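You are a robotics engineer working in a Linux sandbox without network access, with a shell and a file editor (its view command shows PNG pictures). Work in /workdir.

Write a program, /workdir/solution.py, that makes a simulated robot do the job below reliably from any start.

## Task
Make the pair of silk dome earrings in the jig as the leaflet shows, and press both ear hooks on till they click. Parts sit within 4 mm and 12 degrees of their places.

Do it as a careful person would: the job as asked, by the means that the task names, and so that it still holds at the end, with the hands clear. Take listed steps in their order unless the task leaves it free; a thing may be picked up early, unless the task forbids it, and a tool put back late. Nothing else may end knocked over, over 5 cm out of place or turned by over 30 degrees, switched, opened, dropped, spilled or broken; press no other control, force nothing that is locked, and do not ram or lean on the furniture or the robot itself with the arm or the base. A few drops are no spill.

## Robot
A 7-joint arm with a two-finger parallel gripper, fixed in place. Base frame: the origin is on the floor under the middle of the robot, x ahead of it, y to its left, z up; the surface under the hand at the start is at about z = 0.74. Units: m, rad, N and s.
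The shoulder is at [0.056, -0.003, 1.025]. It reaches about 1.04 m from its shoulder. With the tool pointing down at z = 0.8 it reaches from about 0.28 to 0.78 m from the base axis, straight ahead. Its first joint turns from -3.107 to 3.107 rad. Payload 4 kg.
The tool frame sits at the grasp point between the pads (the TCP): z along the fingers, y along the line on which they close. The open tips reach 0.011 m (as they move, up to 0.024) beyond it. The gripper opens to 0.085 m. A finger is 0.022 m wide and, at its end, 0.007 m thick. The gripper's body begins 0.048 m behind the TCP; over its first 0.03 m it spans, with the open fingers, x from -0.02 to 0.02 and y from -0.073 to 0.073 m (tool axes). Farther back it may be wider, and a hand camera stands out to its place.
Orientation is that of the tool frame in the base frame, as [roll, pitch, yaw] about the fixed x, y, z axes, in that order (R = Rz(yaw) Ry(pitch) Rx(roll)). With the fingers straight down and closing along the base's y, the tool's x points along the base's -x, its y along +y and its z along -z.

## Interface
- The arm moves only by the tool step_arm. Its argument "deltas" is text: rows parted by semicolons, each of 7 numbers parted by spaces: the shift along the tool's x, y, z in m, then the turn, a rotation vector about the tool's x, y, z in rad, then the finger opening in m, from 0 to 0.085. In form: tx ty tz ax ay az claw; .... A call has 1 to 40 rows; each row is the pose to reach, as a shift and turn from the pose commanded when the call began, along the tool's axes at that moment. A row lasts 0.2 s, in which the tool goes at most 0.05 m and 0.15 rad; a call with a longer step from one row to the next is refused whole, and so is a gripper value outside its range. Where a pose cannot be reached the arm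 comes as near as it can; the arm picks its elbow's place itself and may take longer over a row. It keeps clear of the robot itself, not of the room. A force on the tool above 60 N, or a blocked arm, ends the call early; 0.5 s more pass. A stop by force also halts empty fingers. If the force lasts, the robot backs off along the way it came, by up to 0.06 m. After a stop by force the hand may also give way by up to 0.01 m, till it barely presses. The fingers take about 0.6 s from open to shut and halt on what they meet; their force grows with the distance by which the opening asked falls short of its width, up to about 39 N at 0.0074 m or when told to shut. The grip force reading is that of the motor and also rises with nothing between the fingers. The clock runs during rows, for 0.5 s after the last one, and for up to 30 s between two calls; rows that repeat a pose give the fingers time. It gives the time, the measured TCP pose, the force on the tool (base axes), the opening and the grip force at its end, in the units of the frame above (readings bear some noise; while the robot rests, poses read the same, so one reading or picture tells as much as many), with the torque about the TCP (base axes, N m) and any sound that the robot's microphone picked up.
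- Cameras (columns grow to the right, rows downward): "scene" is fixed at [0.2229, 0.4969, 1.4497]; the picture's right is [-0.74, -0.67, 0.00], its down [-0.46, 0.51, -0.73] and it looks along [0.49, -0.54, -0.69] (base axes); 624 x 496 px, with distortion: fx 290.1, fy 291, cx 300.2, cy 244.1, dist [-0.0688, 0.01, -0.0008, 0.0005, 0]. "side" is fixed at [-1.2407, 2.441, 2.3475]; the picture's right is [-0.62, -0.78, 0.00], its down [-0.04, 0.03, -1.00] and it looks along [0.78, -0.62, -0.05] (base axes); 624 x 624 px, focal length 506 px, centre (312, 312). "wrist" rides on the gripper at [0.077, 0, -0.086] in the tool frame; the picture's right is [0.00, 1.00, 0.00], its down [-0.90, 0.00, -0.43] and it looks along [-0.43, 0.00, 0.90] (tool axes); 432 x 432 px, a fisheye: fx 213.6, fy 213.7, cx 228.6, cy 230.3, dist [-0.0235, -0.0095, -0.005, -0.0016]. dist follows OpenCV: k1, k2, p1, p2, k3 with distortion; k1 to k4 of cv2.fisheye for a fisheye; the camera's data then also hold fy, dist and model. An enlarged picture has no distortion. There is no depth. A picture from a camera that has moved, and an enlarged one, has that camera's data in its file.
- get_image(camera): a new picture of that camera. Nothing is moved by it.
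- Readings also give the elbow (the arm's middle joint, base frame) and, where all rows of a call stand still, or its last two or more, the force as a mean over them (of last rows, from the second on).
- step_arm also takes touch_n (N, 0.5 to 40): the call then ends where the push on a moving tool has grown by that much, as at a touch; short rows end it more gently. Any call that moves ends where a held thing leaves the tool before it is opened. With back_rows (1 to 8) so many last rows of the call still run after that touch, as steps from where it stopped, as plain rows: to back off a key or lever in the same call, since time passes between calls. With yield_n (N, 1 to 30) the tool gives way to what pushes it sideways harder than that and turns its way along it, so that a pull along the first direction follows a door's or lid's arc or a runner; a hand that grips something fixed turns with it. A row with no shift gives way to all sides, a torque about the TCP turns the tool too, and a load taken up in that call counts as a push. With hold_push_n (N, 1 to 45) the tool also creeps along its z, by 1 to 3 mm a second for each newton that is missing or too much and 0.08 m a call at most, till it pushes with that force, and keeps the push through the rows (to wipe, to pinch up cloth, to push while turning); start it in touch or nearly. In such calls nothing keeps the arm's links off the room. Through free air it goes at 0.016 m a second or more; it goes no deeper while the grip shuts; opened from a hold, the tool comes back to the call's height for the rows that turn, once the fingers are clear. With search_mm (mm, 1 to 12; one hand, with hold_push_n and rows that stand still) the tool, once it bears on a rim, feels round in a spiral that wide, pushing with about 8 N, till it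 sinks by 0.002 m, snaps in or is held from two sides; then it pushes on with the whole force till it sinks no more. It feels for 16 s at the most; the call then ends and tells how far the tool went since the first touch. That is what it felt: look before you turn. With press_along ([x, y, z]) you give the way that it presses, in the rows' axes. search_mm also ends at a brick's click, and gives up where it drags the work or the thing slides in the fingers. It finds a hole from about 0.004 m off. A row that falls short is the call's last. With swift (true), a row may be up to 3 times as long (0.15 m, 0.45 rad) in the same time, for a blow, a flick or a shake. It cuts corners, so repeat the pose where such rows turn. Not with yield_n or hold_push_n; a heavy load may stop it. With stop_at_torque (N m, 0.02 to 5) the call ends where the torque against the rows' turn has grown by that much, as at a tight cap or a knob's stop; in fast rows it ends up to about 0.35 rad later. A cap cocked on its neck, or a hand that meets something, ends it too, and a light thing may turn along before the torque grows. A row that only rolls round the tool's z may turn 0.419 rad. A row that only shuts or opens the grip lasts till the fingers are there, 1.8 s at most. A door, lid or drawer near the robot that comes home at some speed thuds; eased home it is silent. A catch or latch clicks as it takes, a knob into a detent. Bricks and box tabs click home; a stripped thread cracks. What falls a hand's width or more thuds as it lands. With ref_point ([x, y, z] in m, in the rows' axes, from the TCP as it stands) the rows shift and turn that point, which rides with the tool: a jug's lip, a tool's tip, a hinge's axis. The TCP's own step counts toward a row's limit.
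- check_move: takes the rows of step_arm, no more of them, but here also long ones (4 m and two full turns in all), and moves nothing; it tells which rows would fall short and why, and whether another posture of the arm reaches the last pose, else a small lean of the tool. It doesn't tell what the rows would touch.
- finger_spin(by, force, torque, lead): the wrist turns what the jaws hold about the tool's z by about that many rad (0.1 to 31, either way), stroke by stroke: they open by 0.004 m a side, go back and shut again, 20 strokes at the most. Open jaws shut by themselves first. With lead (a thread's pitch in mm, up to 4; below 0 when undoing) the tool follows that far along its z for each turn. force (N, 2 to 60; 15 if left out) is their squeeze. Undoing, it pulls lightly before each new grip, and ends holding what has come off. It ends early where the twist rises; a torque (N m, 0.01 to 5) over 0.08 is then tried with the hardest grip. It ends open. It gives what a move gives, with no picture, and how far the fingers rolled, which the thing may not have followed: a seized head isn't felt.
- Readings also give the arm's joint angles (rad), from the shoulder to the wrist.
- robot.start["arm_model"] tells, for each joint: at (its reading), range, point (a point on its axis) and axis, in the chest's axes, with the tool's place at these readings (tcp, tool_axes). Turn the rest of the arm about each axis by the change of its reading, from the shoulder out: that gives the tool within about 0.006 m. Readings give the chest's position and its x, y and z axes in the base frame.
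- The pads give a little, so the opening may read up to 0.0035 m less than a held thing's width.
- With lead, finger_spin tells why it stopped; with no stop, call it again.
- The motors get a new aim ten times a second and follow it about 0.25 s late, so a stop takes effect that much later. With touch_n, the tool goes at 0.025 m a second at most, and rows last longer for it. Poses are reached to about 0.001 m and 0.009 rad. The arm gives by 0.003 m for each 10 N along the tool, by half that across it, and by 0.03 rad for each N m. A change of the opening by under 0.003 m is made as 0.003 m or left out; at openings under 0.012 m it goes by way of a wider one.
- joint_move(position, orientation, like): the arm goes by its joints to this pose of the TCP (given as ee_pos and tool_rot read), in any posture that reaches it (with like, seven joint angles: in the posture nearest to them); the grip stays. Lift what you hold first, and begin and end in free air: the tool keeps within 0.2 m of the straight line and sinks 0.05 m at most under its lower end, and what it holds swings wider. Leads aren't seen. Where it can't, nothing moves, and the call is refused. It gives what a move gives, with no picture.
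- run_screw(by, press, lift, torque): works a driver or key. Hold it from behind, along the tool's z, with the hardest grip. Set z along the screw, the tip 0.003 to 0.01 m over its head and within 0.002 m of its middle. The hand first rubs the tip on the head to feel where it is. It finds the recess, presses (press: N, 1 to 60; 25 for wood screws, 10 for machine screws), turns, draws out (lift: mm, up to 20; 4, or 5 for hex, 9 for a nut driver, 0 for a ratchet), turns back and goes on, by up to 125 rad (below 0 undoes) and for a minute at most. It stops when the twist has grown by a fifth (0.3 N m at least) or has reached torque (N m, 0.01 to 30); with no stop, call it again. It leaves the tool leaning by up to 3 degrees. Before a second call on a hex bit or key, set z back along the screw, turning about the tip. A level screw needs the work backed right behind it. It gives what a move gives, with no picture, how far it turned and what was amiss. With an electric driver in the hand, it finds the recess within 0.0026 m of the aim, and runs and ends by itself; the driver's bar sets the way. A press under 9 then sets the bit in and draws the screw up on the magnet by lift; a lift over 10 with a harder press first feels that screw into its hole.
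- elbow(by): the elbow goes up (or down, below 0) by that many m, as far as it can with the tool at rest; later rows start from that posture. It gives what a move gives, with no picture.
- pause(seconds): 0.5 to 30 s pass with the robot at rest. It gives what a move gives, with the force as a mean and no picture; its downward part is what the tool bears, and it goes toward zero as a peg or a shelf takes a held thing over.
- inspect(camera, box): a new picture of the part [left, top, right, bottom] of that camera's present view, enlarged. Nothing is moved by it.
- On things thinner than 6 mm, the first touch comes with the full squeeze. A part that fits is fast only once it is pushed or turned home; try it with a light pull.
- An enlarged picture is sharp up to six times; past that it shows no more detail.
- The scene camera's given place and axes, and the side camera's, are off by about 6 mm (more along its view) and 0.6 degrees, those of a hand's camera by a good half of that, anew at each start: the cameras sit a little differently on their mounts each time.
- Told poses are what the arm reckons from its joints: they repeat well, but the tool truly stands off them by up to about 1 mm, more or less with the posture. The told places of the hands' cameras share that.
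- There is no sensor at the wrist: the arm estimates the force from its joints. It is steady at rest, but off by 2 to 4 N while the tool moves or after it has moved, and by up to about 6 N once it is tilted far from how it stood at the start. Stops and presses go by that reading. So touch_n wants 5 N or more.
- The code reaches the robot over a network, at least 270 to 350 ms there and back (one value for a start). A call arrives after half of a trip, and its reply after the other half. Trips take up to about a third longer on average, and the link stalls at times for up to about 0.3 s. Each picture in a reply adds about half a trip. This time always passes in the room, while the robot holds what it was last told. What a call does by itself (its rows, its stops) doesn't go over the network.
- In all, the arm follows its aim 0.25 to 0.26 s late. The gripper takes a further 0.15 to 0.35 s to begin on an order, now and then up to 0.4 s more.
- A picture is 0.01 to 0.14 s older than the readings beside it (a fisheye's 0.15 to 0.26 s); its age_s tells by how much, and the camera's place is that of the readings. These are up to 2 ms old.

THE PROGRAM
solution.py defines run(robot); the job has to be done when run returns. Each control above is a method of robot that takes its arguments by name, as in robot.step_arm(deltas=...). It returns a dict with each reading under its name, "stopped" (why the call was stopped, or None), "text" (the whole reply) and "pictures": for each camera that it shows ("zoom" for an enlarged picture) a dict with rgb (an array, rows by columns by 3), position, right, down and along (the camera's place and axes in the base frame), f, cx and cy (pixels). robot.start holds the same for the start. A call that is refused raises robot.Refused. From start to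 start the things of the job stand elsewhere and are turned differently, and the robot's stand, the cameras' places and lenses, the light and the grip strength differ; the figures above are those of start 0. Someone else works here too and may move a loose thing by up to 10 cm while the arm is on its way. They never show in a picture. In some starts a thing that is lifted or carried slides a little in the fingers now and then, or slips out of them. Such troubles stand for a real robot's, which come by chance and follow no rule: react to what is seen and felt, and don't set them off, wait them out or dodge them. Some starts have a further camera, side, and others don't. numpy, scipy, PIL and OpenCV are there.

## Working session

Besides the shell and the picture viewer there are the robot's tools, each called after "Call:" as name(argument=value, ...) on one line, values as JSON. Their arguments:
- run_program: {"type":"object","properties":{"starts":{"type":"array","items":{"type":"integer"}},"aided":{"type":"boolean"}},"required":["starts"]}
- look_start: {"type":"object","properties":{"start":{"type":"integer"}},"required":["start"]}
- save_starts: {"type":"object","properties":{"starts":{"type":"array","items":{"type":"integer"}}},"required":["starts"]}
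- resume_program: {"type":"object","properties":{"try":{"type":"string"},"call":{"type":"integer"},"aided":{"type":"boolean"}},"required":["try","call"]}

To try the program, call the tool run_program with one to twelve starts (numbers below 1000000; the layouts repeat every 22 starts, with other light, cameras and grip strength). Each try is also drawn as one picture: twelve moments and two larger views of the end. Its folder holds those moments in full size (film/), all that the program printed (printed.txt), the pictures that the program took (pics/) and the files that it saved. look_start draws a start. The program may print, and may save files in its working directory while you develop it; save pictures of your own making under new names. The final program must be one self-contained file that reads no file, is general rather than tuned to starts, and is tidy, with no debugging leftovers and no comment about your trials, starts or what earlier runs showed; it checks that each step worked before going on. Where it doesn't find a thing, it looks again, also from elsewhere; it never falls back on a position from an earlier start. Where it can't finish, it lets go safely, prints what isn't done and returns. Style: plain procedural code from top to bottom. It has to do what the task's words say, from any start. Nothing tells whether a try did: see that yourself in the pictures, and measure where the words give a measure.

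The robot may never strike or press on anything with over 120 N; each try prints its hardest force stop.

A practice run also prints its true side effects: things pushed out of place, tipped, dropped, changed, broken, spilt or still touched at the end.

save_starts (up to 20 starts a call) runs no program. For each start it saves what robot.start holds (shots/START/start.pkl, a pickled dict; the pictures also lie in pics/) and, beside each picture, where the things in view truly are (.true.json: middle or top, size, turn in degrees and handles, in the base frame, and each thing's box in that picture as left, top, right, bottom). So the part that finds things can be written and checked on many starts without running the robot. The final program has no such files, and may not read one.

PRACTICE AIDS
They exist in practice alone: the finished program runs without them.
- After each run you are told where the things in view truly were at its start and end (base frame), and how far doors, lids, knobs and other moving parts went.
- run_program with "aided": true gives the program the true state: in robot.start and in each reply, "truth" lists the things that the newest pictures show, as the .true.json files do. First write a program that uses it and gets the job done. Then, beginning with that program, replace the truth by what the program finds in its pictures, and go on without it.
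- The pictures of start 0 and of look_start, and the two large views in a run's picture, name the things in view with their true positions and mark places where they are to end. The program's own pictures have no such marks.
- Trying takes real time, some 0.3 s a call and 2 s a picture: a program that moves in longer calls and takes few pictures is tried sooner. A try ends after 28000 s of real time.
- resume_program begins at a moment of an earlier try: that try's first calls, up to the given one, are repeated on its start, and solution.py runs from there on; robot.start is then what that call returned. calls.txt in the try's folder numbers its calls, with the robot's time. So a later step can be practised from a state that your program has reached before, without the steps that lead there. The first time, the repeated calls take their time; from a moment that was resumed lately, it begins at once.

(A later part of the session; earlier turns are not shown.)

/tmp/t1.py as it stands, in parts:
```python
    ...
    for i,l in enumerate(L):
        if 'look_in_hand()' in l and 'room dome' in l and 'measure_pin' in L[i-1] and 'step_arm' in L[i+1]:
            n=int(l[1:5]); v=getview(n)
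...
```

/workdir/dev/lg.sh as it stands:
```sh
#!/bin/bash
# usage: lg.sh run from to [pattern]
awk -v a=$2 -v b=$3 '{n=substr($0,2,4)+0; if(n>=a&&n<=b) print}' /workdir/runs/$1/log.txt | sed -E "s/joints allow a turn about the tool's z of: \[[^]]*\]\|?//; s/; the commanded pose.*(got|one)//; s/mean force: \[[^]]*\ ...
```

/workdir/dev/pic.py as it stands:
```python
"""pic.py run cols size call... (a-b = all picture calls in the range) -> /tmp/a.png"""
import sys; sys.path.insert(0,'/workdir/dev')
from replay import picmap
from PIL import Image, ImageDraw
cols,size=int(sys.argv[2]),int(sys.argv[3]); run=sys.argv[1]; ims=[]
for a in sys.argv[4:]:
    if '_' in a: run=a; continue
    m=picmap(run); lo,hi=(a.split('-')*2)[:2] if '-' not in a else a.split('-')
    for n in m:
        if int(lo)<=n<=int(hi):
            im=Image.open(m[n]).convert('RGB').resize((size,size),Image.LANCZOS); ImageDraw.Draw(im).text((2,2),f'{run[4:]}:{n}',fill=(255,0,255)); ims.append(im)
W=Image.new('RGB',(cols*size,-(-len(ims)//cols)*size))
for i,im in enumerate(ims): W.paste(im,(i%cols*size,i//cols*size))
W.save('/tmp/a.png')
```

```bash
cd /workdir; W=200 dev/lg.sh 013_start11 200 380 | grep -v "touch_n': 7"
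```

```text
200 seen_on_pin([2], st1[0], pin) -> pin(447.0,125.1,751.5) tilt0.1 ax149 x27 m0.94 err(0.9,-0.9,-0.5) Ttilt0 Tyaw-82.0  
200 => review -> None pin(447.0,125.1,751.5) tilt0.1 ax149 x27 m0.94 err(0.9,-0.9,-0.5) Ttilt0 Tyaw-82.0 rise 0.8 
200 fetch(dome, st0[1])
204 look_at -> dome(674.7,126.6,751.2) tilt0.4 ax44 x87 m0.94 err(0.8,-0.4,0.3) Ttilt0 Tyaw-109.0 table 0.7401 clutter 0 
204 plan_grasp -> grasp p(674.8,126.7,775.2) lean0 side14 held(-0.0,-0.0,24.0) slant-0 cost0.03  
211 => take_hold -> None (0.4,-0.0,24.2) slant0.1 m0.00 w30.4 room dome(674.8,126.5,751.2) tilt0.4 ax46 x87 err(0.9,0.5,-0.7) Ttilt1 Tyaw-109.0 
212 measure_grip() -> view (-1.2,-0.0,24.2) slant0.6 m0.78 w30.4 room dome(674.6,125.7,751.0) tilt0.6 ax30 x87 err(0.7,-0.2,-0.8) Ttilt1 Tyaw-109.0 
214 look_in_hand(view) -> 0.0003 (-1.5,-0.0,24.1) slant1.9 m0.77 w30.4 room dome(674.9,126.0,757.6) tilt1.9 ax19 x87 err(0.2,-0.9,-0.2) Ttilt1 Tyaw-109.0 
214 ground_likeness(view, view) -> 0.13124801  
215 put_on(st0[1])
219 measure_pin(st0[1], [2]) -> True pin(447.1,45.0,751.7) tilt0.1 ax-154 x27 m0.93 err(1.1,-1.0,-0.3) Ttilt0 Tyaw-97.0 
221 look_in_hand() -> 0.0001 (-1.5,-0.0,24.2) slant2.2 m0.78 w30.4 room dome(446.9,44.7,828.9) tilt0.4 ax-29 x80 err(-0.0,-0.4,-1.0) Ttilt3 Tyaw-116.0 
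227 review(st0[1])
231 seen_on_pin([2], st0[1], dome) -> dome(447.7,44.6,764.7) tilt3.2 ax133 x-154 m0.89 err(1.3,-0.0,-0.2) Ttilt3 Tyaw-118.0  
231 => review -> None dome(447.7,44.6,764.7) tilt3.2 ax133 x-154 m0.89 err(1.3,-0.0,-0.2) Ttilt3 Tyaw-118.0 rise -0.1 
231 fetch(dome, st1[1])
235 look_at -> dome(748.8,-47.4,751.6) tilt0.3 ax-12 x8 m0.94 err(0.8,-0.4,0.7) Ttilt0 Tyaw-28.0 table 0.7405 clutter 0 
235 plan_grasp -> grasp p(748.9,-47.4,775.5) lean0 side3 held(-0.0,0.0,24.0) slant0 cost0.04  
242 => take_hold -> None (-0.6,0.0,24.4) slant0.2 m0.00 w30.4 room dome(749.1,-47.7,751.6) tilt0.4 ax-49 x8 err(1.1,0.2,-0.3) Ttilt2 Tyaw-28.0 
243 measure_grip() -> view (-2.6,0.1,24.4) slant0.7 m0.72 w30.4 room dome(748.2,-48.2,751.6) tilt0.6 ax-25 x8 err(0.3,-0.2,-0.3) Ttilt2 Tyaw-28.0 
245 look_in_hand(view) -> 0.0002 (-2.7,0.0,24.4) slant1.8 m0.76 w30.4 room dome(748.2,-48.2,757.2) tilt1.6 ax-8 x8 err(0.5,-0.2,-0.7) Ttilt2 Tyaw-28.0 
245 ground_likeness(view, view) -> 0.287302  
246 put_on(st1[1])
247 * step_arm {} (450.8,48.6,857.2) F [-1.1, -1.3, -0.1] w28.8 stopped in row 13: the held thing left the tool
249 !! look_in_hand: Setback the dome slipped out
249 back_off()
251 survey()
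263 => survey -> None blue(715.0,48.0,759.5) blue(773.5,55.5,759.5) gold(716.5,-126.0,759.5) teal(500.5,49.5,759.5) gold(608.5,151.5,759.5) gold(647.5,66.0,759.5) gold(674.5,-102.0,759.5) 
263 review(st1[1])
267 seen_on_pin([2], st1[1], dome) -> None  
267 seen_on_pin([2], st1[1], pin) -> pin(447.0,125.1,751.7) tilt0.1 ax-171 x27 m0.94 err(0.9,-0.9,-0.3) Ttilt0 Tyaw-82.0  
271 seen_on_pin([2], st1[1], dome) -> None  
271 seen_on_pin([2], st1[1], pin) -> pin(447.2,125.0,751.8) tilt0.1 ax-170 x27 m0.92 err(1.1,-1.0,-0.2) Ttilt0 Tyaw-82.0  
271 !! review: Setback the dome is not in its place
271 back_off()
273 survey()
285 => survey -> None blue(715.0,48.0,759.5) blue(773.5,55.5,759.5) gold(716.5,-126.0,759.5) teal(499.0,48.0,759.5) gold(610.0,150.0,759.5) gold(649.0,64.5,759.5) gold(674.5,-102.0,759.5) 
285 fetch(dome, st1[1])
289 look_at -> dome(501.6,49.8,763.9) tilt148.8 ax-154 x1 m0.68 err(2.8,0.5,4.2) Ttilt151 Tyaw-28.0 table 0.7402 clutter 0 
289 plan_grasp -> None  
289 plan_grasp -> grasp p(498.5,53.5,777.9) lean15 side180 held(-2.5,-0.0,14.6) slant150 cost1.19  
296 => take_hold -> None (-2.2,0.0,14.4) slant150.2 m0.00 w28.5 room dome(501.0,51.2,763.5) tilt149.0 ax-155 x1 err(3.2,0.9,3.8) Ttilt149 Tyaw-29.0 
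297 measure_grip() -> view (-3.6,-0.9,14.5) slant149.7 m0.38 w28.5 room dome(501.7,49.4,763.2) tilt148.7 ax-155 x1 err(3.9,0.2,2.5) Ttilt149 Tyaw-28.0 
298 * step_arm {} (497.8,54.0,778.5) F [-3.1, -1.9, -0.3] w30.4 stopped in row 1: the held thing left the tool
300 look_in_hand() -> 0.0001 (-3.6,-0.7,14.5) slant149.5 m0.43 w30.4 room dome(501.9,49.7,764.8) tilt148.5 ax-155 x1 err(4.1,0.5,3.1) Ttilt149 Tyaw-28.0 
301 look_in_hand(view) -> 0.0001 (-3.6,-0.7,14.6) slant149.8 m0.43 w30.4 room dome(501.8,49.7,764.7) tilt148.8 ax-155 x1 err(4.0,0.5,3.0) Ttilt149 Tyaw-28.0 
302 lay_out(fn)
302 plan_grasp -> None  
302 plan_grasp -> None  
302 plan_grasp -> None  
302 plan_grasp -> None  
302 plan_grasp -> None  
302 plan_grasp -> None  
302 plan_grasp -> None  
302 plan_grasp -> None  
302 plan_grasp -> None  
302 plan_grasp -> None  
302 set_down((446.6,246.4,740.2), M)
304 * step_arm {'touch_n': 6} (452.9,246.0,776.6) F [-0.4, -1.5, 1.8] w30.4 stopped in row 8: TOUCH
306 => set_down -> dome(448.6,241.9,762.8) tilt148.8 ax115 x-89 err(1.3,-4.4,3.1) Ttilt151 Tyaw-117.0  
314 look_at -> dome(449.1,243.2,763.4) tilt148.4 ax113 x-87 m0.54 err(2.1,-2.9,3.8) Ttilt151 Tyaw-117.0 table 0.7402 clutter 1 cpu1.2
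314 plan_grasp -> None  
314 plan_grasp -> grasp p(448.3,245.1,778.1) lean2 side113 held(-2.5,-0.0,14.6) slant150 cost0.18  
321 => take_hold -> None (-2.6,0.0,15.0) slant150.1 m0.00 w30.4 room dome(449.8,243.2,763.4) tilt148.4 ax113 x-87 err(1.8,-3.9,3.8) Ttilt151 Tyaw-115.0 
322 measure_grip() -> view (-2.1,-0.3,15.0) slant150.2 m0.46 w30.4 room dome(449.8,243.7,763.2) tilt148.4 ax113 x-87 err(1.7,-3.4,3.6) Ttilt151 Tyaw-115.0 
324 look_in_hand(view) -> 0.0001 (-2.1,-0.3,15.1) slant150.3 m0.47 w30.4 room dome(449.4,244.0,769.1) tilt148.5 ax113 x-87 err(1.3,-3.1,3.4) Ttilt151 Tyaw-115.0 
325 lay_out(fn)
325 plan_grasp -> None  
325 plan_grasp -> None  
325 plan_grasp -> None  
325 plan_grasp -> None  
325 plan_grasp -> None  
325 plan_grasp -> None  
325 plan_grasp -> None  
325 plan_grasp -> None  
325 plan_grasp -> None  
325 plan_grasp -> None  
325 set_down((446.6,246.4,740.2), M)
327 * step_arm {'touch_n': 6} (448.9,243.4,778.4) F [-0.5, 0.9, -0.1] w30.4 stopped in row 10: TOUCH
329 => set_down -> dome(449.2,241.8,763.3) tilt148.6 ax113 x-87 err(1.1,-3.4,3.6) Ttilt151 Tyaw-116.0  
337 look_at -> dome(449.8,242.5,763.4) tilt148.7 ax115 x-84 m0.53 err(1.6,-2.7,3.7) Ttilt151 Tyaw-116.0 table 0.7402 clutter 0 cpu1.2
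337 plan_grasp -> None  
337 plan_grasp -> grasp p(448.9,244.5,778.1) lean1 side115 held(-2.5,-0.0,14.6) slant150 cost0.15  
344 => take_hold -> None (-2.0,-0.0,14.8) slant149.9 m0.00 w30.4 room dome(450.0,242.4,763.4) tilt148.7 ax114 x-84 err(0.9,-3.8,3.7) Ttilt152 Tyaw-115.0 
345 measure_grip() -> view (-1.7,0.1,14.8) slant149.9 m0.47 w30.4 room dome(450.7,243.1,763.3) tilt148.7 ax114 x-84 err(1.6,-3.1,3.7) Ttilt152 Tyaw-115.0 
347 look_in_hand(view) -> 0.0000 (-1.7,0.1,14.8) slant149.8 m0.47 w30.4 room dome(450.0,243.2,769.5) tilt148.6 ax114 x-84 err(1.8,-3.0,3.9) Ttilt152 Tyaw-115.0 
348 lay_out(fn)
348 plan_grasp -> None  
348 plan_grasp -> None  
348 plan_grasp -> None  
348 plan_grasp -> None  
348 plan_grasp -> None  
348 plan_grasp -> None  
348 plan_grasp -> None  
348 plan_grasp -> None  
348 plan_grasp -> None  
348 plan_grasp -> None  
348 set_down((446.6,246.4,740.2), M)
350 * step_arm {'touch_n': 6} (448.3,242.5,777.9) F [-0.3, 0.1, 0.1] w30.4 stopped in row 9: TOUCH
352 => set_down -> dome(449.0,241.3,763.1) tilt148.6 ax114 x-84 err(1.8,-3.9,3.4) Ttilt151 Tyaw-115.0  
360 look_at -> dome(449.8,242.4,763.7) tilt148.6 ax115 x-10 m0.54 err(2.5,-2.8,4.0) Ttilt151 Tyaw-115.0 table 0.7402 clutter 0 cpu1.1
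360 plan_grasp -> None  
360 plan_grasp -> grasp p(448.8,244.3,778.4) lean1 side115 held(-2.5,-0.0,14.6) slant150 cost0.16  
367 => take_hold -> None (-2.7,0.0,15.4) slant150.3 m0.00 w30.4 room dome(450.3,242.6,763.7) tilt148.6 ax116 x-10 err(2.0,-3.6,4.0) Ttilt151 Tyaw-114.0 
368 measure_grip() -> view (-2.0,-0.1,15.4) slant150.3 m0.46 w30.4 room dome(450.4,243.3,763.5) tilt148.5 ax116 x-10 err(2.1,-2.9,3.9) Ttilt151 Tyaw-114.0 
370 look_in_hand(view) -> 0.0000 (-2.0,-0.2,15.4) slant150.1 m0.46 w30.4 room dome(450.2,243.3,768.6) tilt148.3 ax116 x-10 err(1.9,-2.9,4.0) Ttilt151 Tyaw-114.0 
371 lay_out(fn)
371 plan_grasp -> None  
371 plan_grasp -> None  
371 plan_grasp -> None  
371 plan_grasp -> None  
371 plan_grasp -> None  
371 plan_grasp -> None  
371 plan_grasp -> None  
371 plan_grasp -> None  
371 plan_grasp -> None  
371 plan_grasp -> None  
371 set_down((446.6,246.4,740.2), M)
373 * step_arm {'touch_n': 6} (448.9,243.6,778.4) F [-0.3, -0.4, -0.4] w30.4 stopped in row 9: TOUCH
375 => set_down -> dome(449.4,242.1,763.0) tilt148.3 ax116 x-10 err(1.0,-3.1,3.3) Ttilt151 Tyaw-113.0  
375 !! fetch: Setback the dome cannot be gripped the right way
375 back_off()
377 survey()
```

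```bash
cd /workdir; sed -i "s/and 'step_arm' in L\[i+1\]/and 'step_arm' in L[i+1]/; s/if 'look_in_hand()' in l and 'room dome' in l and 'measure_pin' in L\[i-1\]/if 'look_in_hand()' in l and 'room dome' in l and 'measure_pin' in L[i-1]/" /tmp/t1.py; grep -n -A3 "measure_pin" runs/013_start4/log.txt | cut -c1-150 | head; python dev/pic.py 013_start11 4 380 287-314
```

```text
129:[ 204  363.4]     measure_pin(st0[1], [2]) -> True pin(397.5,-2.7,751.2) tilt0.1 ax125 x-70 m0.96 err(0.5,-0.7,-0.8) Ttilt0 Tyaw-111.0 
130-[ 204  363.4]   => sight_seat -> True  
131-[ 206  366.5]   look_in_hand() -> 0.0001 (-2.6,0.2,24.2) slant2.0 m0.77 w30.0 room dome(396.8,-2.2,828.3) tilt0.7 ax1 x13 err(-0.1,-0.2,-0.5) Ttil
132-[ 210  375.0]   * step_arm {'touch_n': 7} (400.2,-2.3,820.7) F [-1.3, 2.3, -0.2] w30.0 joints allow a turn about the tool's z of: [4.363, -4.189]|
```

View /tmp/a.png

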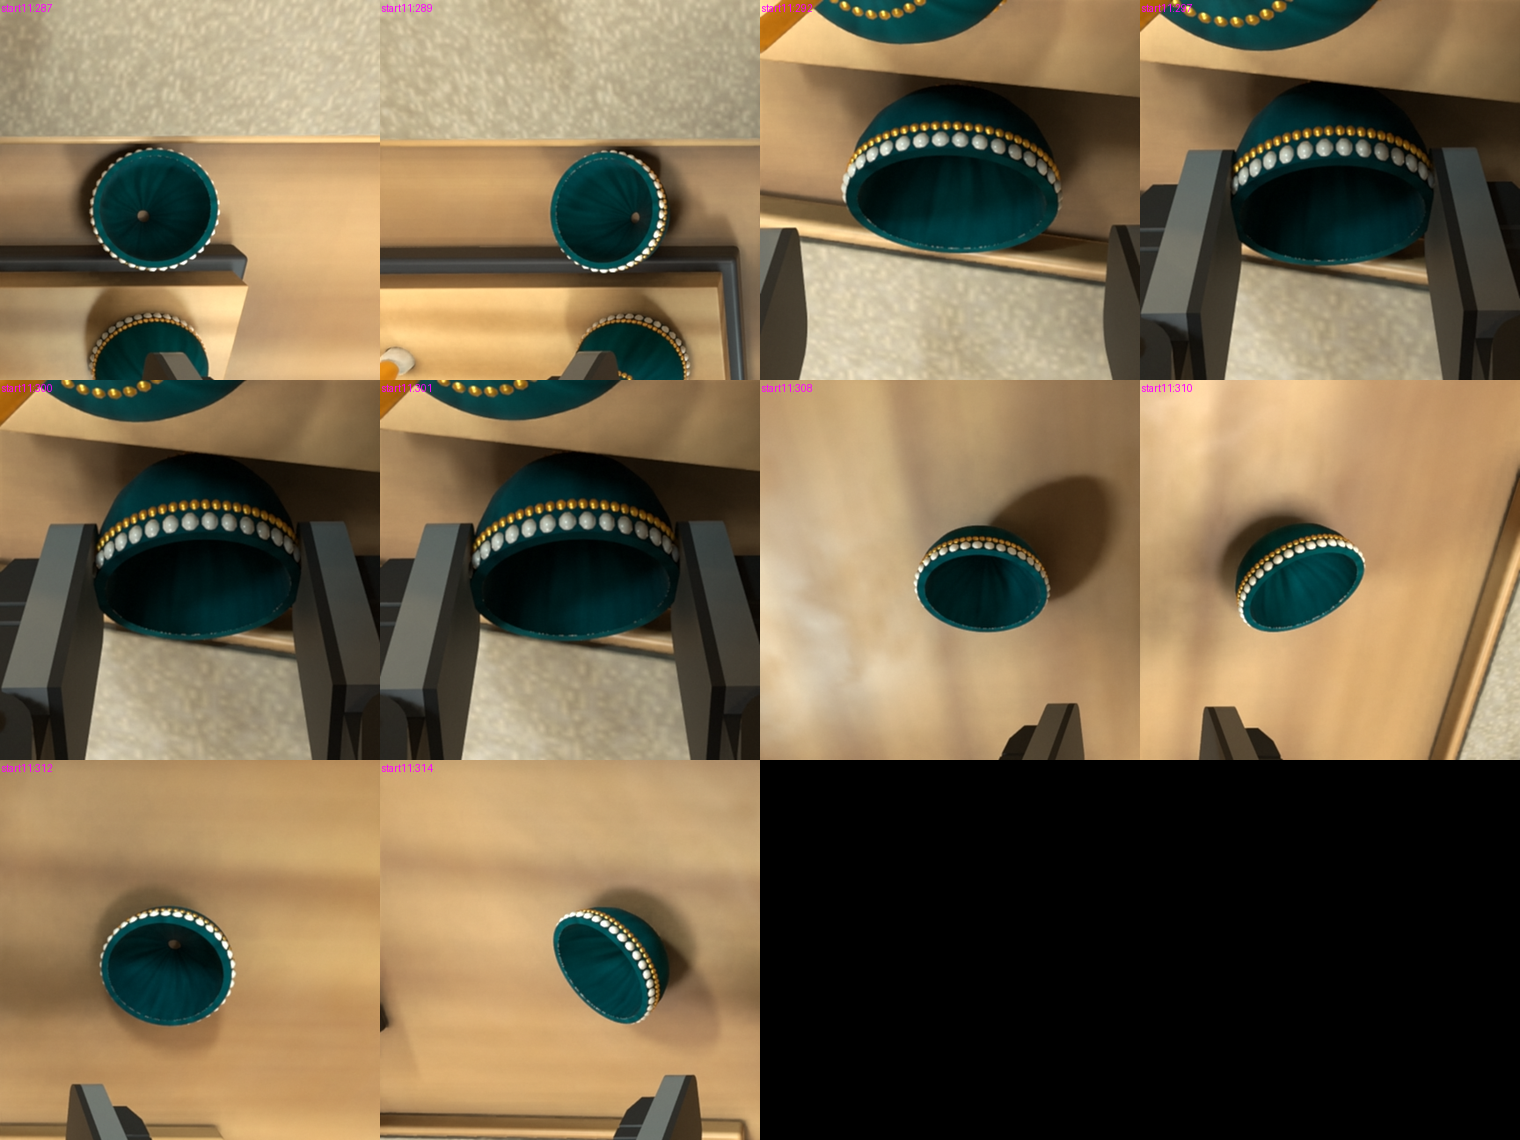

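View /workdir/runs/013_start2/film.png

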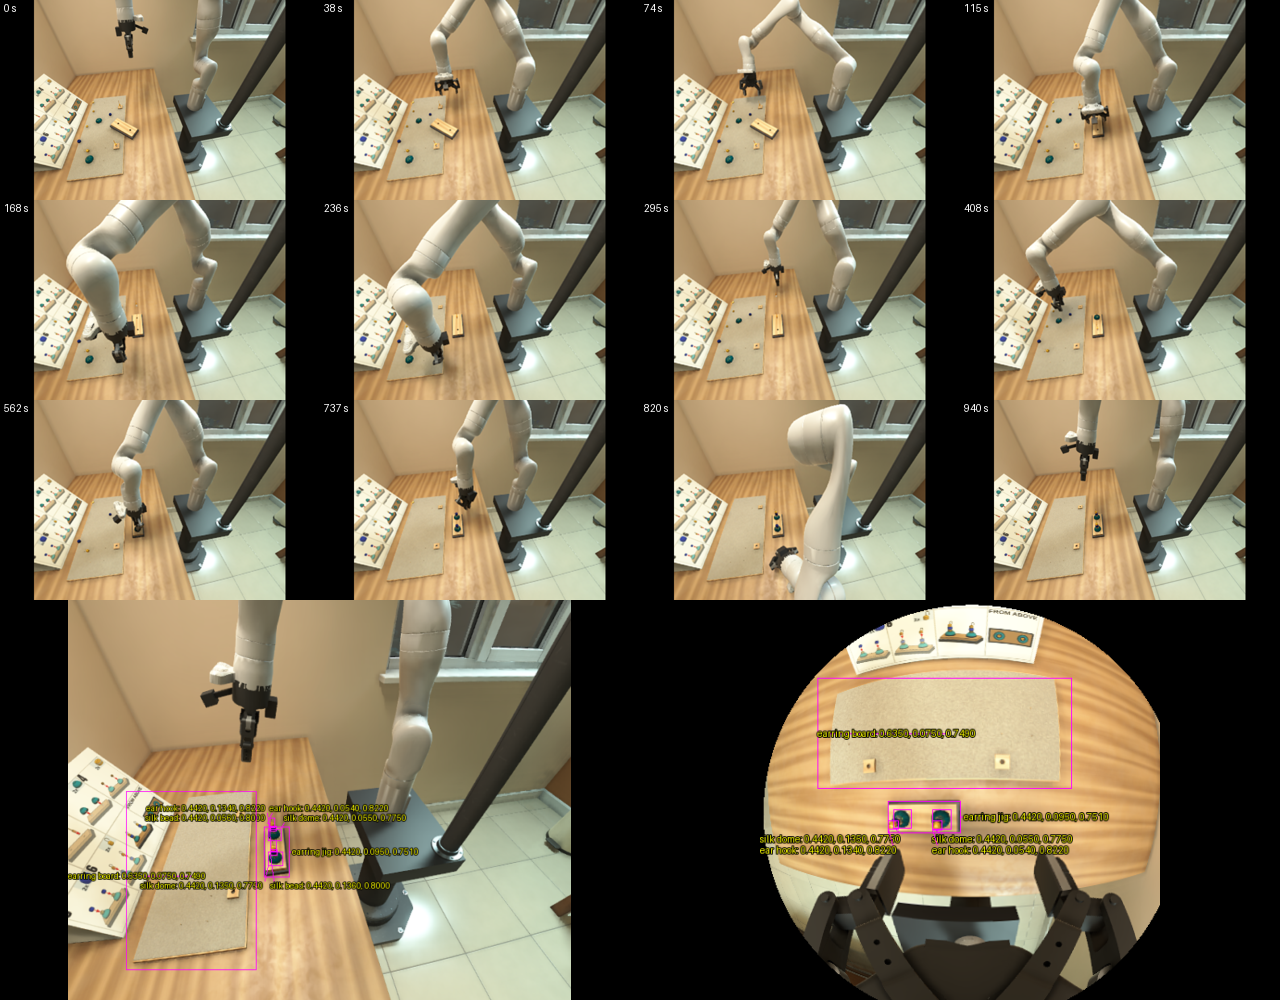

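```bash
cd /workdir; sed -i "s/L\[i-1\]/L[i-2]/g" /tmp/t1.py; python /tmp/t1.py
```

```text
0 312 slant 1.1 hole-top [0.3 0.1] r 1.67 hole-tip before [ 0.5 -0.3] after [-0.7  0.5] depth 51.6 err(-0.3,0.6,-1.4) Ttilt2 Tyaw-94.0  
0 385 slant 0.7 hole-top [0.4 0.3] r 1.61 hole-tip before [0.5 0.6] after [0.8 0. ] depth 50.2 err(0.4,0.2,0.3) Ttilt2 Tyaw50.0  
1 238 slant 1.6 hole-top [ 0.2 -0.3] r 1.66 hole-tip before [1.2 0. ] after [-0.7 -0.6] depth 51.1 err(-1.4,0.2,-0.5) Ttilt3 Tyaw25.0  
2 208 slant 1.0 hole-top [-0.4 -0.5] r 1.2 hole-tip before [ 0.  -0.2] after [ 0.2 -0.8] depth 50.0 err(-0.4,0.9,-0.1) Ttilt2 Tyaw-67.0  
2 238 slant 1.3 hole-top [ 0.1 -0.2] r 1.46 hole-tip before [ 0.2 -0.4] after [ 0.8 -0.4] depth 18.3 err(-0.7,1.2,0.2) Ttilt3 Tyaw51.0  STOP
3 205 slant 1.4 hole-top [ 0.3 -0.4] r 1.57 hole-tip before [ 0.8 -0.9] after [-0.4  0.1] depth 50.8 err(-0.4,-0.3,0.8) Ttilt2 Tyaw-121.0  
3 235 slant 2.0 hole-top [ 0.3 -0.1] r 1.62 hole-tip before [0.7 0. ] after [0.2 0.3] depth 50.7 err(-0.7,-0.6,0.7) Ttilt2 Tyaw-93.0  
4 206 slant 2.0 hole-top [0.2 0.6] r 1.59 hole-tip before [1.3 0.1] after [1.2 0.8] depth 18.7 err(-0.1,-0.2,-0.5) Ttilt3 Tyaw-24.0  STOP
5 210 slant 0.8 hole-top [3.2 2.3] r 1.68 hole-tip before [3.1 1.7] after [2.9 2.7] depth 49.9 err(0.3,0.9,0.2) Ttilt1 Tyaw-32.0  
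5 242 slant 0.2 hole-top [0.4 0. ] r 1.41 hole-tip before [ 0.5 -0.7] after [1.1 0.1] depth 49.7 err(0.3,0.5,-0.4) Ttilt1 Tyaw-134.0  
6 210 slant 0.6 hole-top [0.4 0.4] r 1.6 hole-tip before [0.5 0.9] after [1.4 0. ] depth 50.3 err(0.6,0.3,-0.2) Ttilt2 Tyaw118.0  
6 241 slant -4.6 hole-top [-0.1 -0.2] r 1.71 hole-tip before [-2.   0.2] after [0.5 0.3] depth 22.1 err(0.0,0.0,-2.8) Ttilt4 Tyaw-99.0  STOP
7 249 slant 2.6 hole-top [-0.4 -0.6] r 1.44 hole-tip before [ 0.4 -0.9] after [1.4 0.1] depth 21.3 err(-0.5,0.9,-1.8) Ttilt4 Tyaw79.0  STOP
8 204 slant 1.1 hole-top [ 0.2 -0.6] r 1.59 hole-tip before [ 0.8 -0.7] after [-0.5 -0.3] depth 50.9 err(1.1,-0.9,1.3) Ttilt3 Tyaw174.0  
8 234 slant -0.0 hole-top [-0.4  0.4] r 1.07 hole-tip before [-1.   0.9] after [ 0.4 -0.7] depth 49.7 err(1.7,-0.4,1.2) Ttilt1 Tyaw91.0  
9 210 slant 0.6 hole-top [ 0.3 -0.5] r 1.61 hole-tip before [ 0.9 -0.4] after [ 0.  -0.6] depth 50.6 err(0.2,0.5,0.2) Ttilt2 Tyaw83.0  
9 272 slant 0.6 hole-top [0.5 0. ] r 1.64 hole-tip before [1.  0.6] after [1.6 0.8] depth 50.0 err(0.8,1.1,0.9) Ttilt1 Tyaw-95.0  
10 235 slant 1.9 hole-top [ 0.2 -0.2] r 1.53 hole-tip before [ 0.9 -0.1] after [-0.6 -0.1] depth 50.0 err(-0.6,0.7,-0.2) Ttilt3 Tyaw-116.0  
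10 265 slant 3.0 hole-top [-0.2 -0.5] r 1.51 hole-tip before [ 0.9 -0.9] after [-0.4 -0.1] depth 51.1 err(-1.0,0.4,-0.3) Ttilt3 Tyaw170.0  
11 221 slant 2.2 hole-top [0.  0.3] r 1.58 hole-tip before [0.9 1. ] after [1.6 0.6] depth 18.7 err(-0.0,-0.4,-1.0) Ttilt3 Tyaw-116.0  STOP
```

```bash
cd /workdir; W=200 dev/lg.sh 013_start1 405 545 | grep -v "touch_n': 7" | cut -c1-200; echo; W=200 dev/lg.sh 013_start6 376 470 | grep -v "touch_n': 7"
```

```text
406 look_at -> hook(768.5,20.5,745.9) tilt72.4 ax179 x-91 m0.82 err(-0.4,0.4,0.3) Ttilt72 Tyaw-90.0 table 0.7396 clutter 0 
406 plan_grasp -> None  
406 plan_grasp -> grasp p(762.8,20.7,770.4) lean12 side-1 held(0.2,0.0,25.2) slant-60 cost1.84  
413 => take_hold -> None (0.5,-0.0,25.9) slant-60.2 m0.00 w12.9 room hook(768.6,21.2,745.9) tilt72.4 ax179 x-91 err(-2.2,-1.0,-1.7) Ttilt64 Tyaw-102.0 
414 measure_grip() -> view (0.9,-0.0,25.9) slant-60.2 m0.35 w12.9 room hook(768.8,22.1,745.7) tilt72.5 ax179 x-86 err(-1.9,-0.0,-1.5) Ttilt64 Tyaw-102.0 
416 look_in_hand(view) -> 0.0010 (1.4,0.3,25.1) slant-71.3 m0.61 w12.9 room hook(768.8,21.8,752.2) tilt83.6 ax179 x-89 err(-2.6,-0.3,-3.8) Ttilt64 Tyaw-102.0 
417 lay_out(fn)
417 plan_grasp -> grasp p(440.3,254.1,766.7) lean39 side119 held(2.4,-0.0,25.6) slant45 cost2.43  
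417 set_down((444.0,247.3,739.6), M)
419 * step_arm {'touch_n': 6} (444.5,248.2,770.7) F [-0.7, -0.8, 1.2] w12.9 stopped in row 9: TOUCH
421 => set_down -> hook(447.4,242.2,746.4) tilt83.5 ax119 x-149 err(2.3,-5.9,2.5) Ttilt90 Tyaw-153.0  
425 look_at -> hook(444.0,247.2,746.3) tilt89.5 ax117 x-154 m0.95 err(-0.7,-0.5,-0.1) Ttilt90 Tyaw-153.0 table 0.7400 clutter 0 
425 plan_grasp -> grasp p(436.7,261.7,766.3) lean45 side117 held(2.4,0.0,25.6) slant45 cost2.56  
432 => take_hold -> None (2.3,-0.0,26.0) slant45.0 m0.00 w12.9 room hook(444.5,247.5,746.2) tilt89.5 ax116 x-154 err(-0.2,-0.1,-0.2) Ttilt90 Tyaw-153.0 
433 measure_grip() -> view (2.1,0.3,26.0) slant45.2 m0.71 w12.9 room hook(444.7,247.7,746.2) tilt89.6 ax116 x-154 err(0.1,0.1,-0.2) Ttilt90 Tyaw-153.0 
435 look_in_hand(view) -> 0.0001 (2.1,0.3,25.9) slant45.9 m0.82 w12.9 room hook(444.5,247.8,751.6) tilt90.3 ax116 x-154 err(-0.1,0.2,-0.0) Ttilt90 Tyaw-153.0 
436 put_on(st1[4])
437 * step_arm {} (460.0,194.6,810.6) F [-1.4, -0.5, -0.4] w0.0 stopped in row 3: the held thing left the tool
438 !! sight_seat: Setback the hook slipped out
438 back_off()
440 survey()
452 => survey -> None gold(454.0,205.5,759.0) 
452 review(st1[4])
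456 seen_on_pin([2], st1[4], hook) -> None  
456 seen_on_pin([2], st1[4], bead) -> bead(444.0,28.6,793.3) tilt1.3 ax36 x-78 m0.88 err(-0.8,0.7,0.3) Ttilt1 Tyaw-35.0  
460 seen_on_pin([2], st1[4], hook) -> None  
460 seen_on_pin([2], st1[4], bead) -> bead(443.9,28.0,793.0) tilt2.3 ax101 x-78 m0.88 err(-1.1,0.3,-0.0) Ttilt1 Tyaw-35.0  
460 !! review: Setback the hook is not in its place
460 back_off()
462 survey()
474 => survey -> None gold(455.5,205.5,759.0) 
474 fetch(hook, st1[4])
478 look_at -> hook(448.5,209.6,746.2) tilt88.3 ax-99 x171 m0.94 err(-0.2,0.5,-0.1) Ttilt90 Tyaw171.0 table 0.7401 clutter 0 
478 plan_grasp -> grasp p(446.3,195.5,767.4) lean38 side-99 held(2.0,0.0,25.5) slant50 cost2.48  
485 => take_hold -> None (1.7,0.0,25.3) slant49.8 m0.00 w12.9 room hook(447.8,209.6,746.1) tilt88.3 ax-99 x171 err(-0.8,-0.5,-0.2) Ttilt90 Tyaw171.0 
486 measure_grip() -> view (1.8,0.4,25.3) slant49.8 m0.60 w12.9 room hook(448.0,209.9,745.9) tilt88.4 ax-99 x171 err(-0.6,-0.2,-0.2) Ttilt90 Tyaw171.0 
488 look_in_hand(view) -> 0.0006 (1.5,0.3,24.8) slant51.1 m0.71 w12.9 room hook(448.2,210.3,752.5) tilt89.7 ax-99 x171 err(-0.4,0.2,0.1) Ttilt90 Tyaw171.0 
489 put_on(st1[4])
493 measure_pin(st1[4], [2]) -> True pin(443.8,28.5,752.1) tilt0.6 ax-55 x17 m0.95 err(-1.0,0.2,0.1) Ttilt0 Tyaw-93.0 
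495 look_in_hand() -> 0.0001 (1.5,0.3,24.8) slant51.5 m0.79 w12.9 room hook(445.1,28.3,828.9) tilt1.2 ax-83 x132 err(0.1,0.1,0.4) Ttilt1 Tyaw130.0 
500 review(st1[4])
504 seen_on_pin([2], st1[4], hook) -> hook(443.8,28.1,809.0) tilt1.1 ax-16 x131 m0.77 err(-0.9,0.1,-0.4) Ttilt0 Tyaw130.0  
504 => review -> None hook(443.8,28.1,809.0) tilt1.1 ax-16 x131 m0.77 err(-0.9,0.1,-0.4) Ttilt0 Tyaw130.0 rise 1.9 
504 press_home(st0[5])
504 plan_grasp -> grasp p(444.4,-51.5,835.1) lean0 side-155 held(-0.0,-0.0,26.3) slant-0 cost0.17  
511 => take_hold -> None (-0.6,0.0,27.0) slant-0.2 m0.00 w12.9 room hook(444.1,-51.3,808.8) tilt0.8 ax79 x-178 err(-0.4,-0.2,-0.7) Ttilt0 Tyaw-178.0 
516 * step_arm {} (445.7,-52.0,834.2) F [-0.9, -2.0, 17.7] w12.9 heard: snap
517 push_down((5.4,6.7,1000.0), 32) -> True  
519 review(st0[5])
523 seen_on_pin([2], st0[5], hook) -> hook(443.9,-51.7,807.7) tilt0.7 ax67 x-91 m0.78 err(-1.0,-0.0,0.2) Ttilt0 Tyaw-91.0  
523 => review -> None hook(443.9,-51.7,807.7) tilt0.7 ax67 x-91 m0.78 err(-1.0,-0.0,0.2) Ttilt0 Tyaw-91.0 rise 1.2 
523 press_home(st1[5])
523 plan_grasp -> grasp p(444.3,27.9,835.3) lean1 side-72 held(0.0,-0.0,26.3) slant-0 cost0.14  
530 => take_hold -> None (0.3,-0.0,26.9) slant0.0 m0.00 w12.9 room hook(444.2,28.7,809.0) tilt1.1 ax-18 x131 err(-0.5,0.8,0.6) Ttilt0 Tyaw130.0 
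535 * step_arm {} (445.4,28.8,834.3) F [-0.9, -1.5, 18.3] w12.9 heard: snap
536 push_down((19.2,-5.6,999.8), 32) -> True  
538 review(st1[5])
542 seen_on_pin([2], st1[5], hook) -> hook(443.8,27.9,807.8) tilt0.7 ax76 x-91 m0.83 err(-1.2,0.6,0.3) Ttilt0 Tyaw-91.0  
542 => review -> None hook(443.8,27.9,807.8) tilt0.7 ax76 x-91 m0.83 err(-1.2,0.6,0.3) Ttilt0 Tyaw-91.0 rise 0.7 

376 look_at -> hook(764.9,100.7,756.8) tilt90.2 ax-46 x44 m0.95 err(0.9,0.3,-0.8) Ttilt90 Tyaw44.0 table 0.7395 clutter 0 
376 plan_grasp -> None  
376 plan_grasp -> grasp p(771.4,94.0,777.7) lean15 side-46 held(-14.5,-0.0,17.8) slant105 cost0.72  
383 => take_hold -> None (-14.4,-0.0,17.4) slant105.0 m0.00 w12.8 room hook(764.9,100.4,756.9) tilt90.2 ax-46 x44 err(1.0,-0.0,-0.7) Ttilt90 Tyaw44.0 
384 measure_grip() -> view (-14.7,-0.5,17.4) slant105.0 m0.66 w12.8 room hook(764.9,100.5,756.8) tilt90.1 ax-46 x44 err(0.9,-0.0,-1.0) Ttilt90 Tyaw44.0 
386 look_in_hand(view) -> 0.0000 (-14.8,-0.5,17.4) slant104.9 m0.69 w12.8 room hook(765.0,100.5,762.7) tilt90.0 ax-46 x44 err(1.0,-0.0,-1.1) Ttilt90 Tyaw44.0 
386 ground_likeness(view, view) -> 0.5635623  
386 work_free(view)
386 !! work_free: Setback stuck
386 back_off()
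387 lay_out()
387 set_down((495.6,-234.7,739.5), M)
388 * step_arm {} (606.1,-104.8,802.8) F [0.1, -0.6, 0.5] w0.0 stopped in row 10: the held thing left the tool
389 !! set_down: Setback the hook slipped out
389 back_off()
391 survey()
403 => survey -> None gold(790.0,45.0,758.5) gold(634.0,-61.5,758.5) 
403 fetch(hook, st0[4])
407 look_at -> hook(633.2,-56.2,756.5) tilt90.6 ax-87 x3 m0.96 err(0.4,0.4,-1.1) Ttilt90 Tyaw4.0 table 0.7391 clutter 1 
407 plan_grasp -> grasp p(634.0,-71.2,777.2) lean41 side-87 held(2.0,0.0,25.5) slant50 cost2.52  
414 => take_hold -> None (1.7,-0.0,26.0) slant50.0 m0.00 w12.8 room hook(633.5,-56.0,756.6) tilt90.6 ax-86 x3 err(0.8,0.6,-1.0) Ttilt90 Tyaw4.0 
415 measure_grip() -> view (1.5,-0.6,26.0) slant50.1 m0.68 w12.8 room hook(633.9,-56.4,756.6) tilt90.7 ax-87 x3 err(1.2,0.2,-1.1) Ttilt90 Tyaw4.0 
417 look_in_hand(view) -> 0.0001 (1.4,-0.6,26.0) slant51.1 m0.81 w12.8 room hook(633.7,-56.2,762.6) tilt91.7 ax-87 x3 err(1.0,0.4,-1.3) Ttilt90 Tyaw4.0 
417 ground_likeness(view, view) -> 0.055552784  
418 put_on(st0[4])
422 measure_pin(st0[4], [2]) -> True pin(494.0,-16.5,751.6) tilt0.7 ax27 x18 m0.93 err(0.3,-0.3,-0.4) Ttilt0 Tyaw-98.0 
424 look_in_hand() -> 0.0004 (1.8,-0.6,25.8) slant51.2 m0.81 w12.8 room hook(494.8,-15.6,828.2) tilt0.7 ax24 x-25 err(0.3,-0.2,-1.3) Ttilt3 Tyaw-24.0 
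430 review(st0[4])
434 seen_on_pin([2], st0[4], hook) -> hook(494.1,-16.4,808.3) tilt0.1 ax71 x-25 m0.84 err(0.4,0.0,-1.2) Ttilt0 Tyaw-24.0  
434 => review -> None hook(494.1,-16.4,808.3) tilt0.1 ax71 x-25 m0.84 err(0.4,0.0,-1.2) Ttilt0 Tyaw-24.0 rise 1.7 
434 fetch(hook, st1[4])
438 look_at -> hook(783.1,45.1,756.6) tilt89.8 ax-3 x87 m0.93 err(0.7,-0.3,-0.9) Ttilt90 Tyaw87.0 table 0.7393 clutter 0 
438 plan_grasp -> None  
438 plan_grasp -> grasp p(792.4,44.6,777.6) lean15 side-3 held(-14.5,-0.0,17.8) slant105 cost0.69  
445 => take_hold -> None (-14.3,0.0,18.3) slant105.0 m0.00 w12.8 room hook(783.3,45.0,756.7) tilt89.8 ax-3 x87 err(0.8,0.7,-0.8) Ttilt90 Tyaw87.0 
446 measure_grip() -> view (-14.7,-0.6,18.3) slant105.0 m0.81 w12.8 room hook(783.0,45.0,756.0) tilt89.7 ax-3 x87 err(0.5,0.6,-1.8) Ttilt90 Tyaw87.0 
448 look_in_hand(view) -> 0.0001 (-14.7,-0.5,18.2) slant104.9 m0.75 w12.8 room hook(782.9,44.7,761.5) tilt89.7 ax-3 x87 err(0.5,0.3,-2.2) Ttilt90 Tyaw87.0 
448 ground_likeness(view, view) -> 0.60543495  
448 work_free(view)
448 !! work_free: Setback stuck
448 back_off()
449 lay_out()
449 set_down((495.9,-294.7,739.3), M)
451 * step_arm {'touch_n': 6} (497.0,-292.3,767.4) F [-0.2, -0.4, 3.4] w12.8 stopped in row 9: TOUCH
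453 => set_down -> hook(491.6,-300.0,746.0) tilt89.8 ax58 x147 err(0.3,0.9,-0.8) Ttilt90 Tyaw147.0  
454 survey()
466 => survey -> None hook(491.6,-300.0,746.0) 
466 fetch(hook, st1[4])
470 look_at -> hook(492.6,-300.1,746.1) tilt90.2 ax58 x148 m0.90 err(1.2,0.9,-0.5) Ttilt90 Tyaw147.0 table 0.7397 clutter 0 
470 plan_grasp -> grasp p(501.4,-286.2,765.8) lean45 side58 held(2.4,0.0,25.6) slant45 cost2.41  
```

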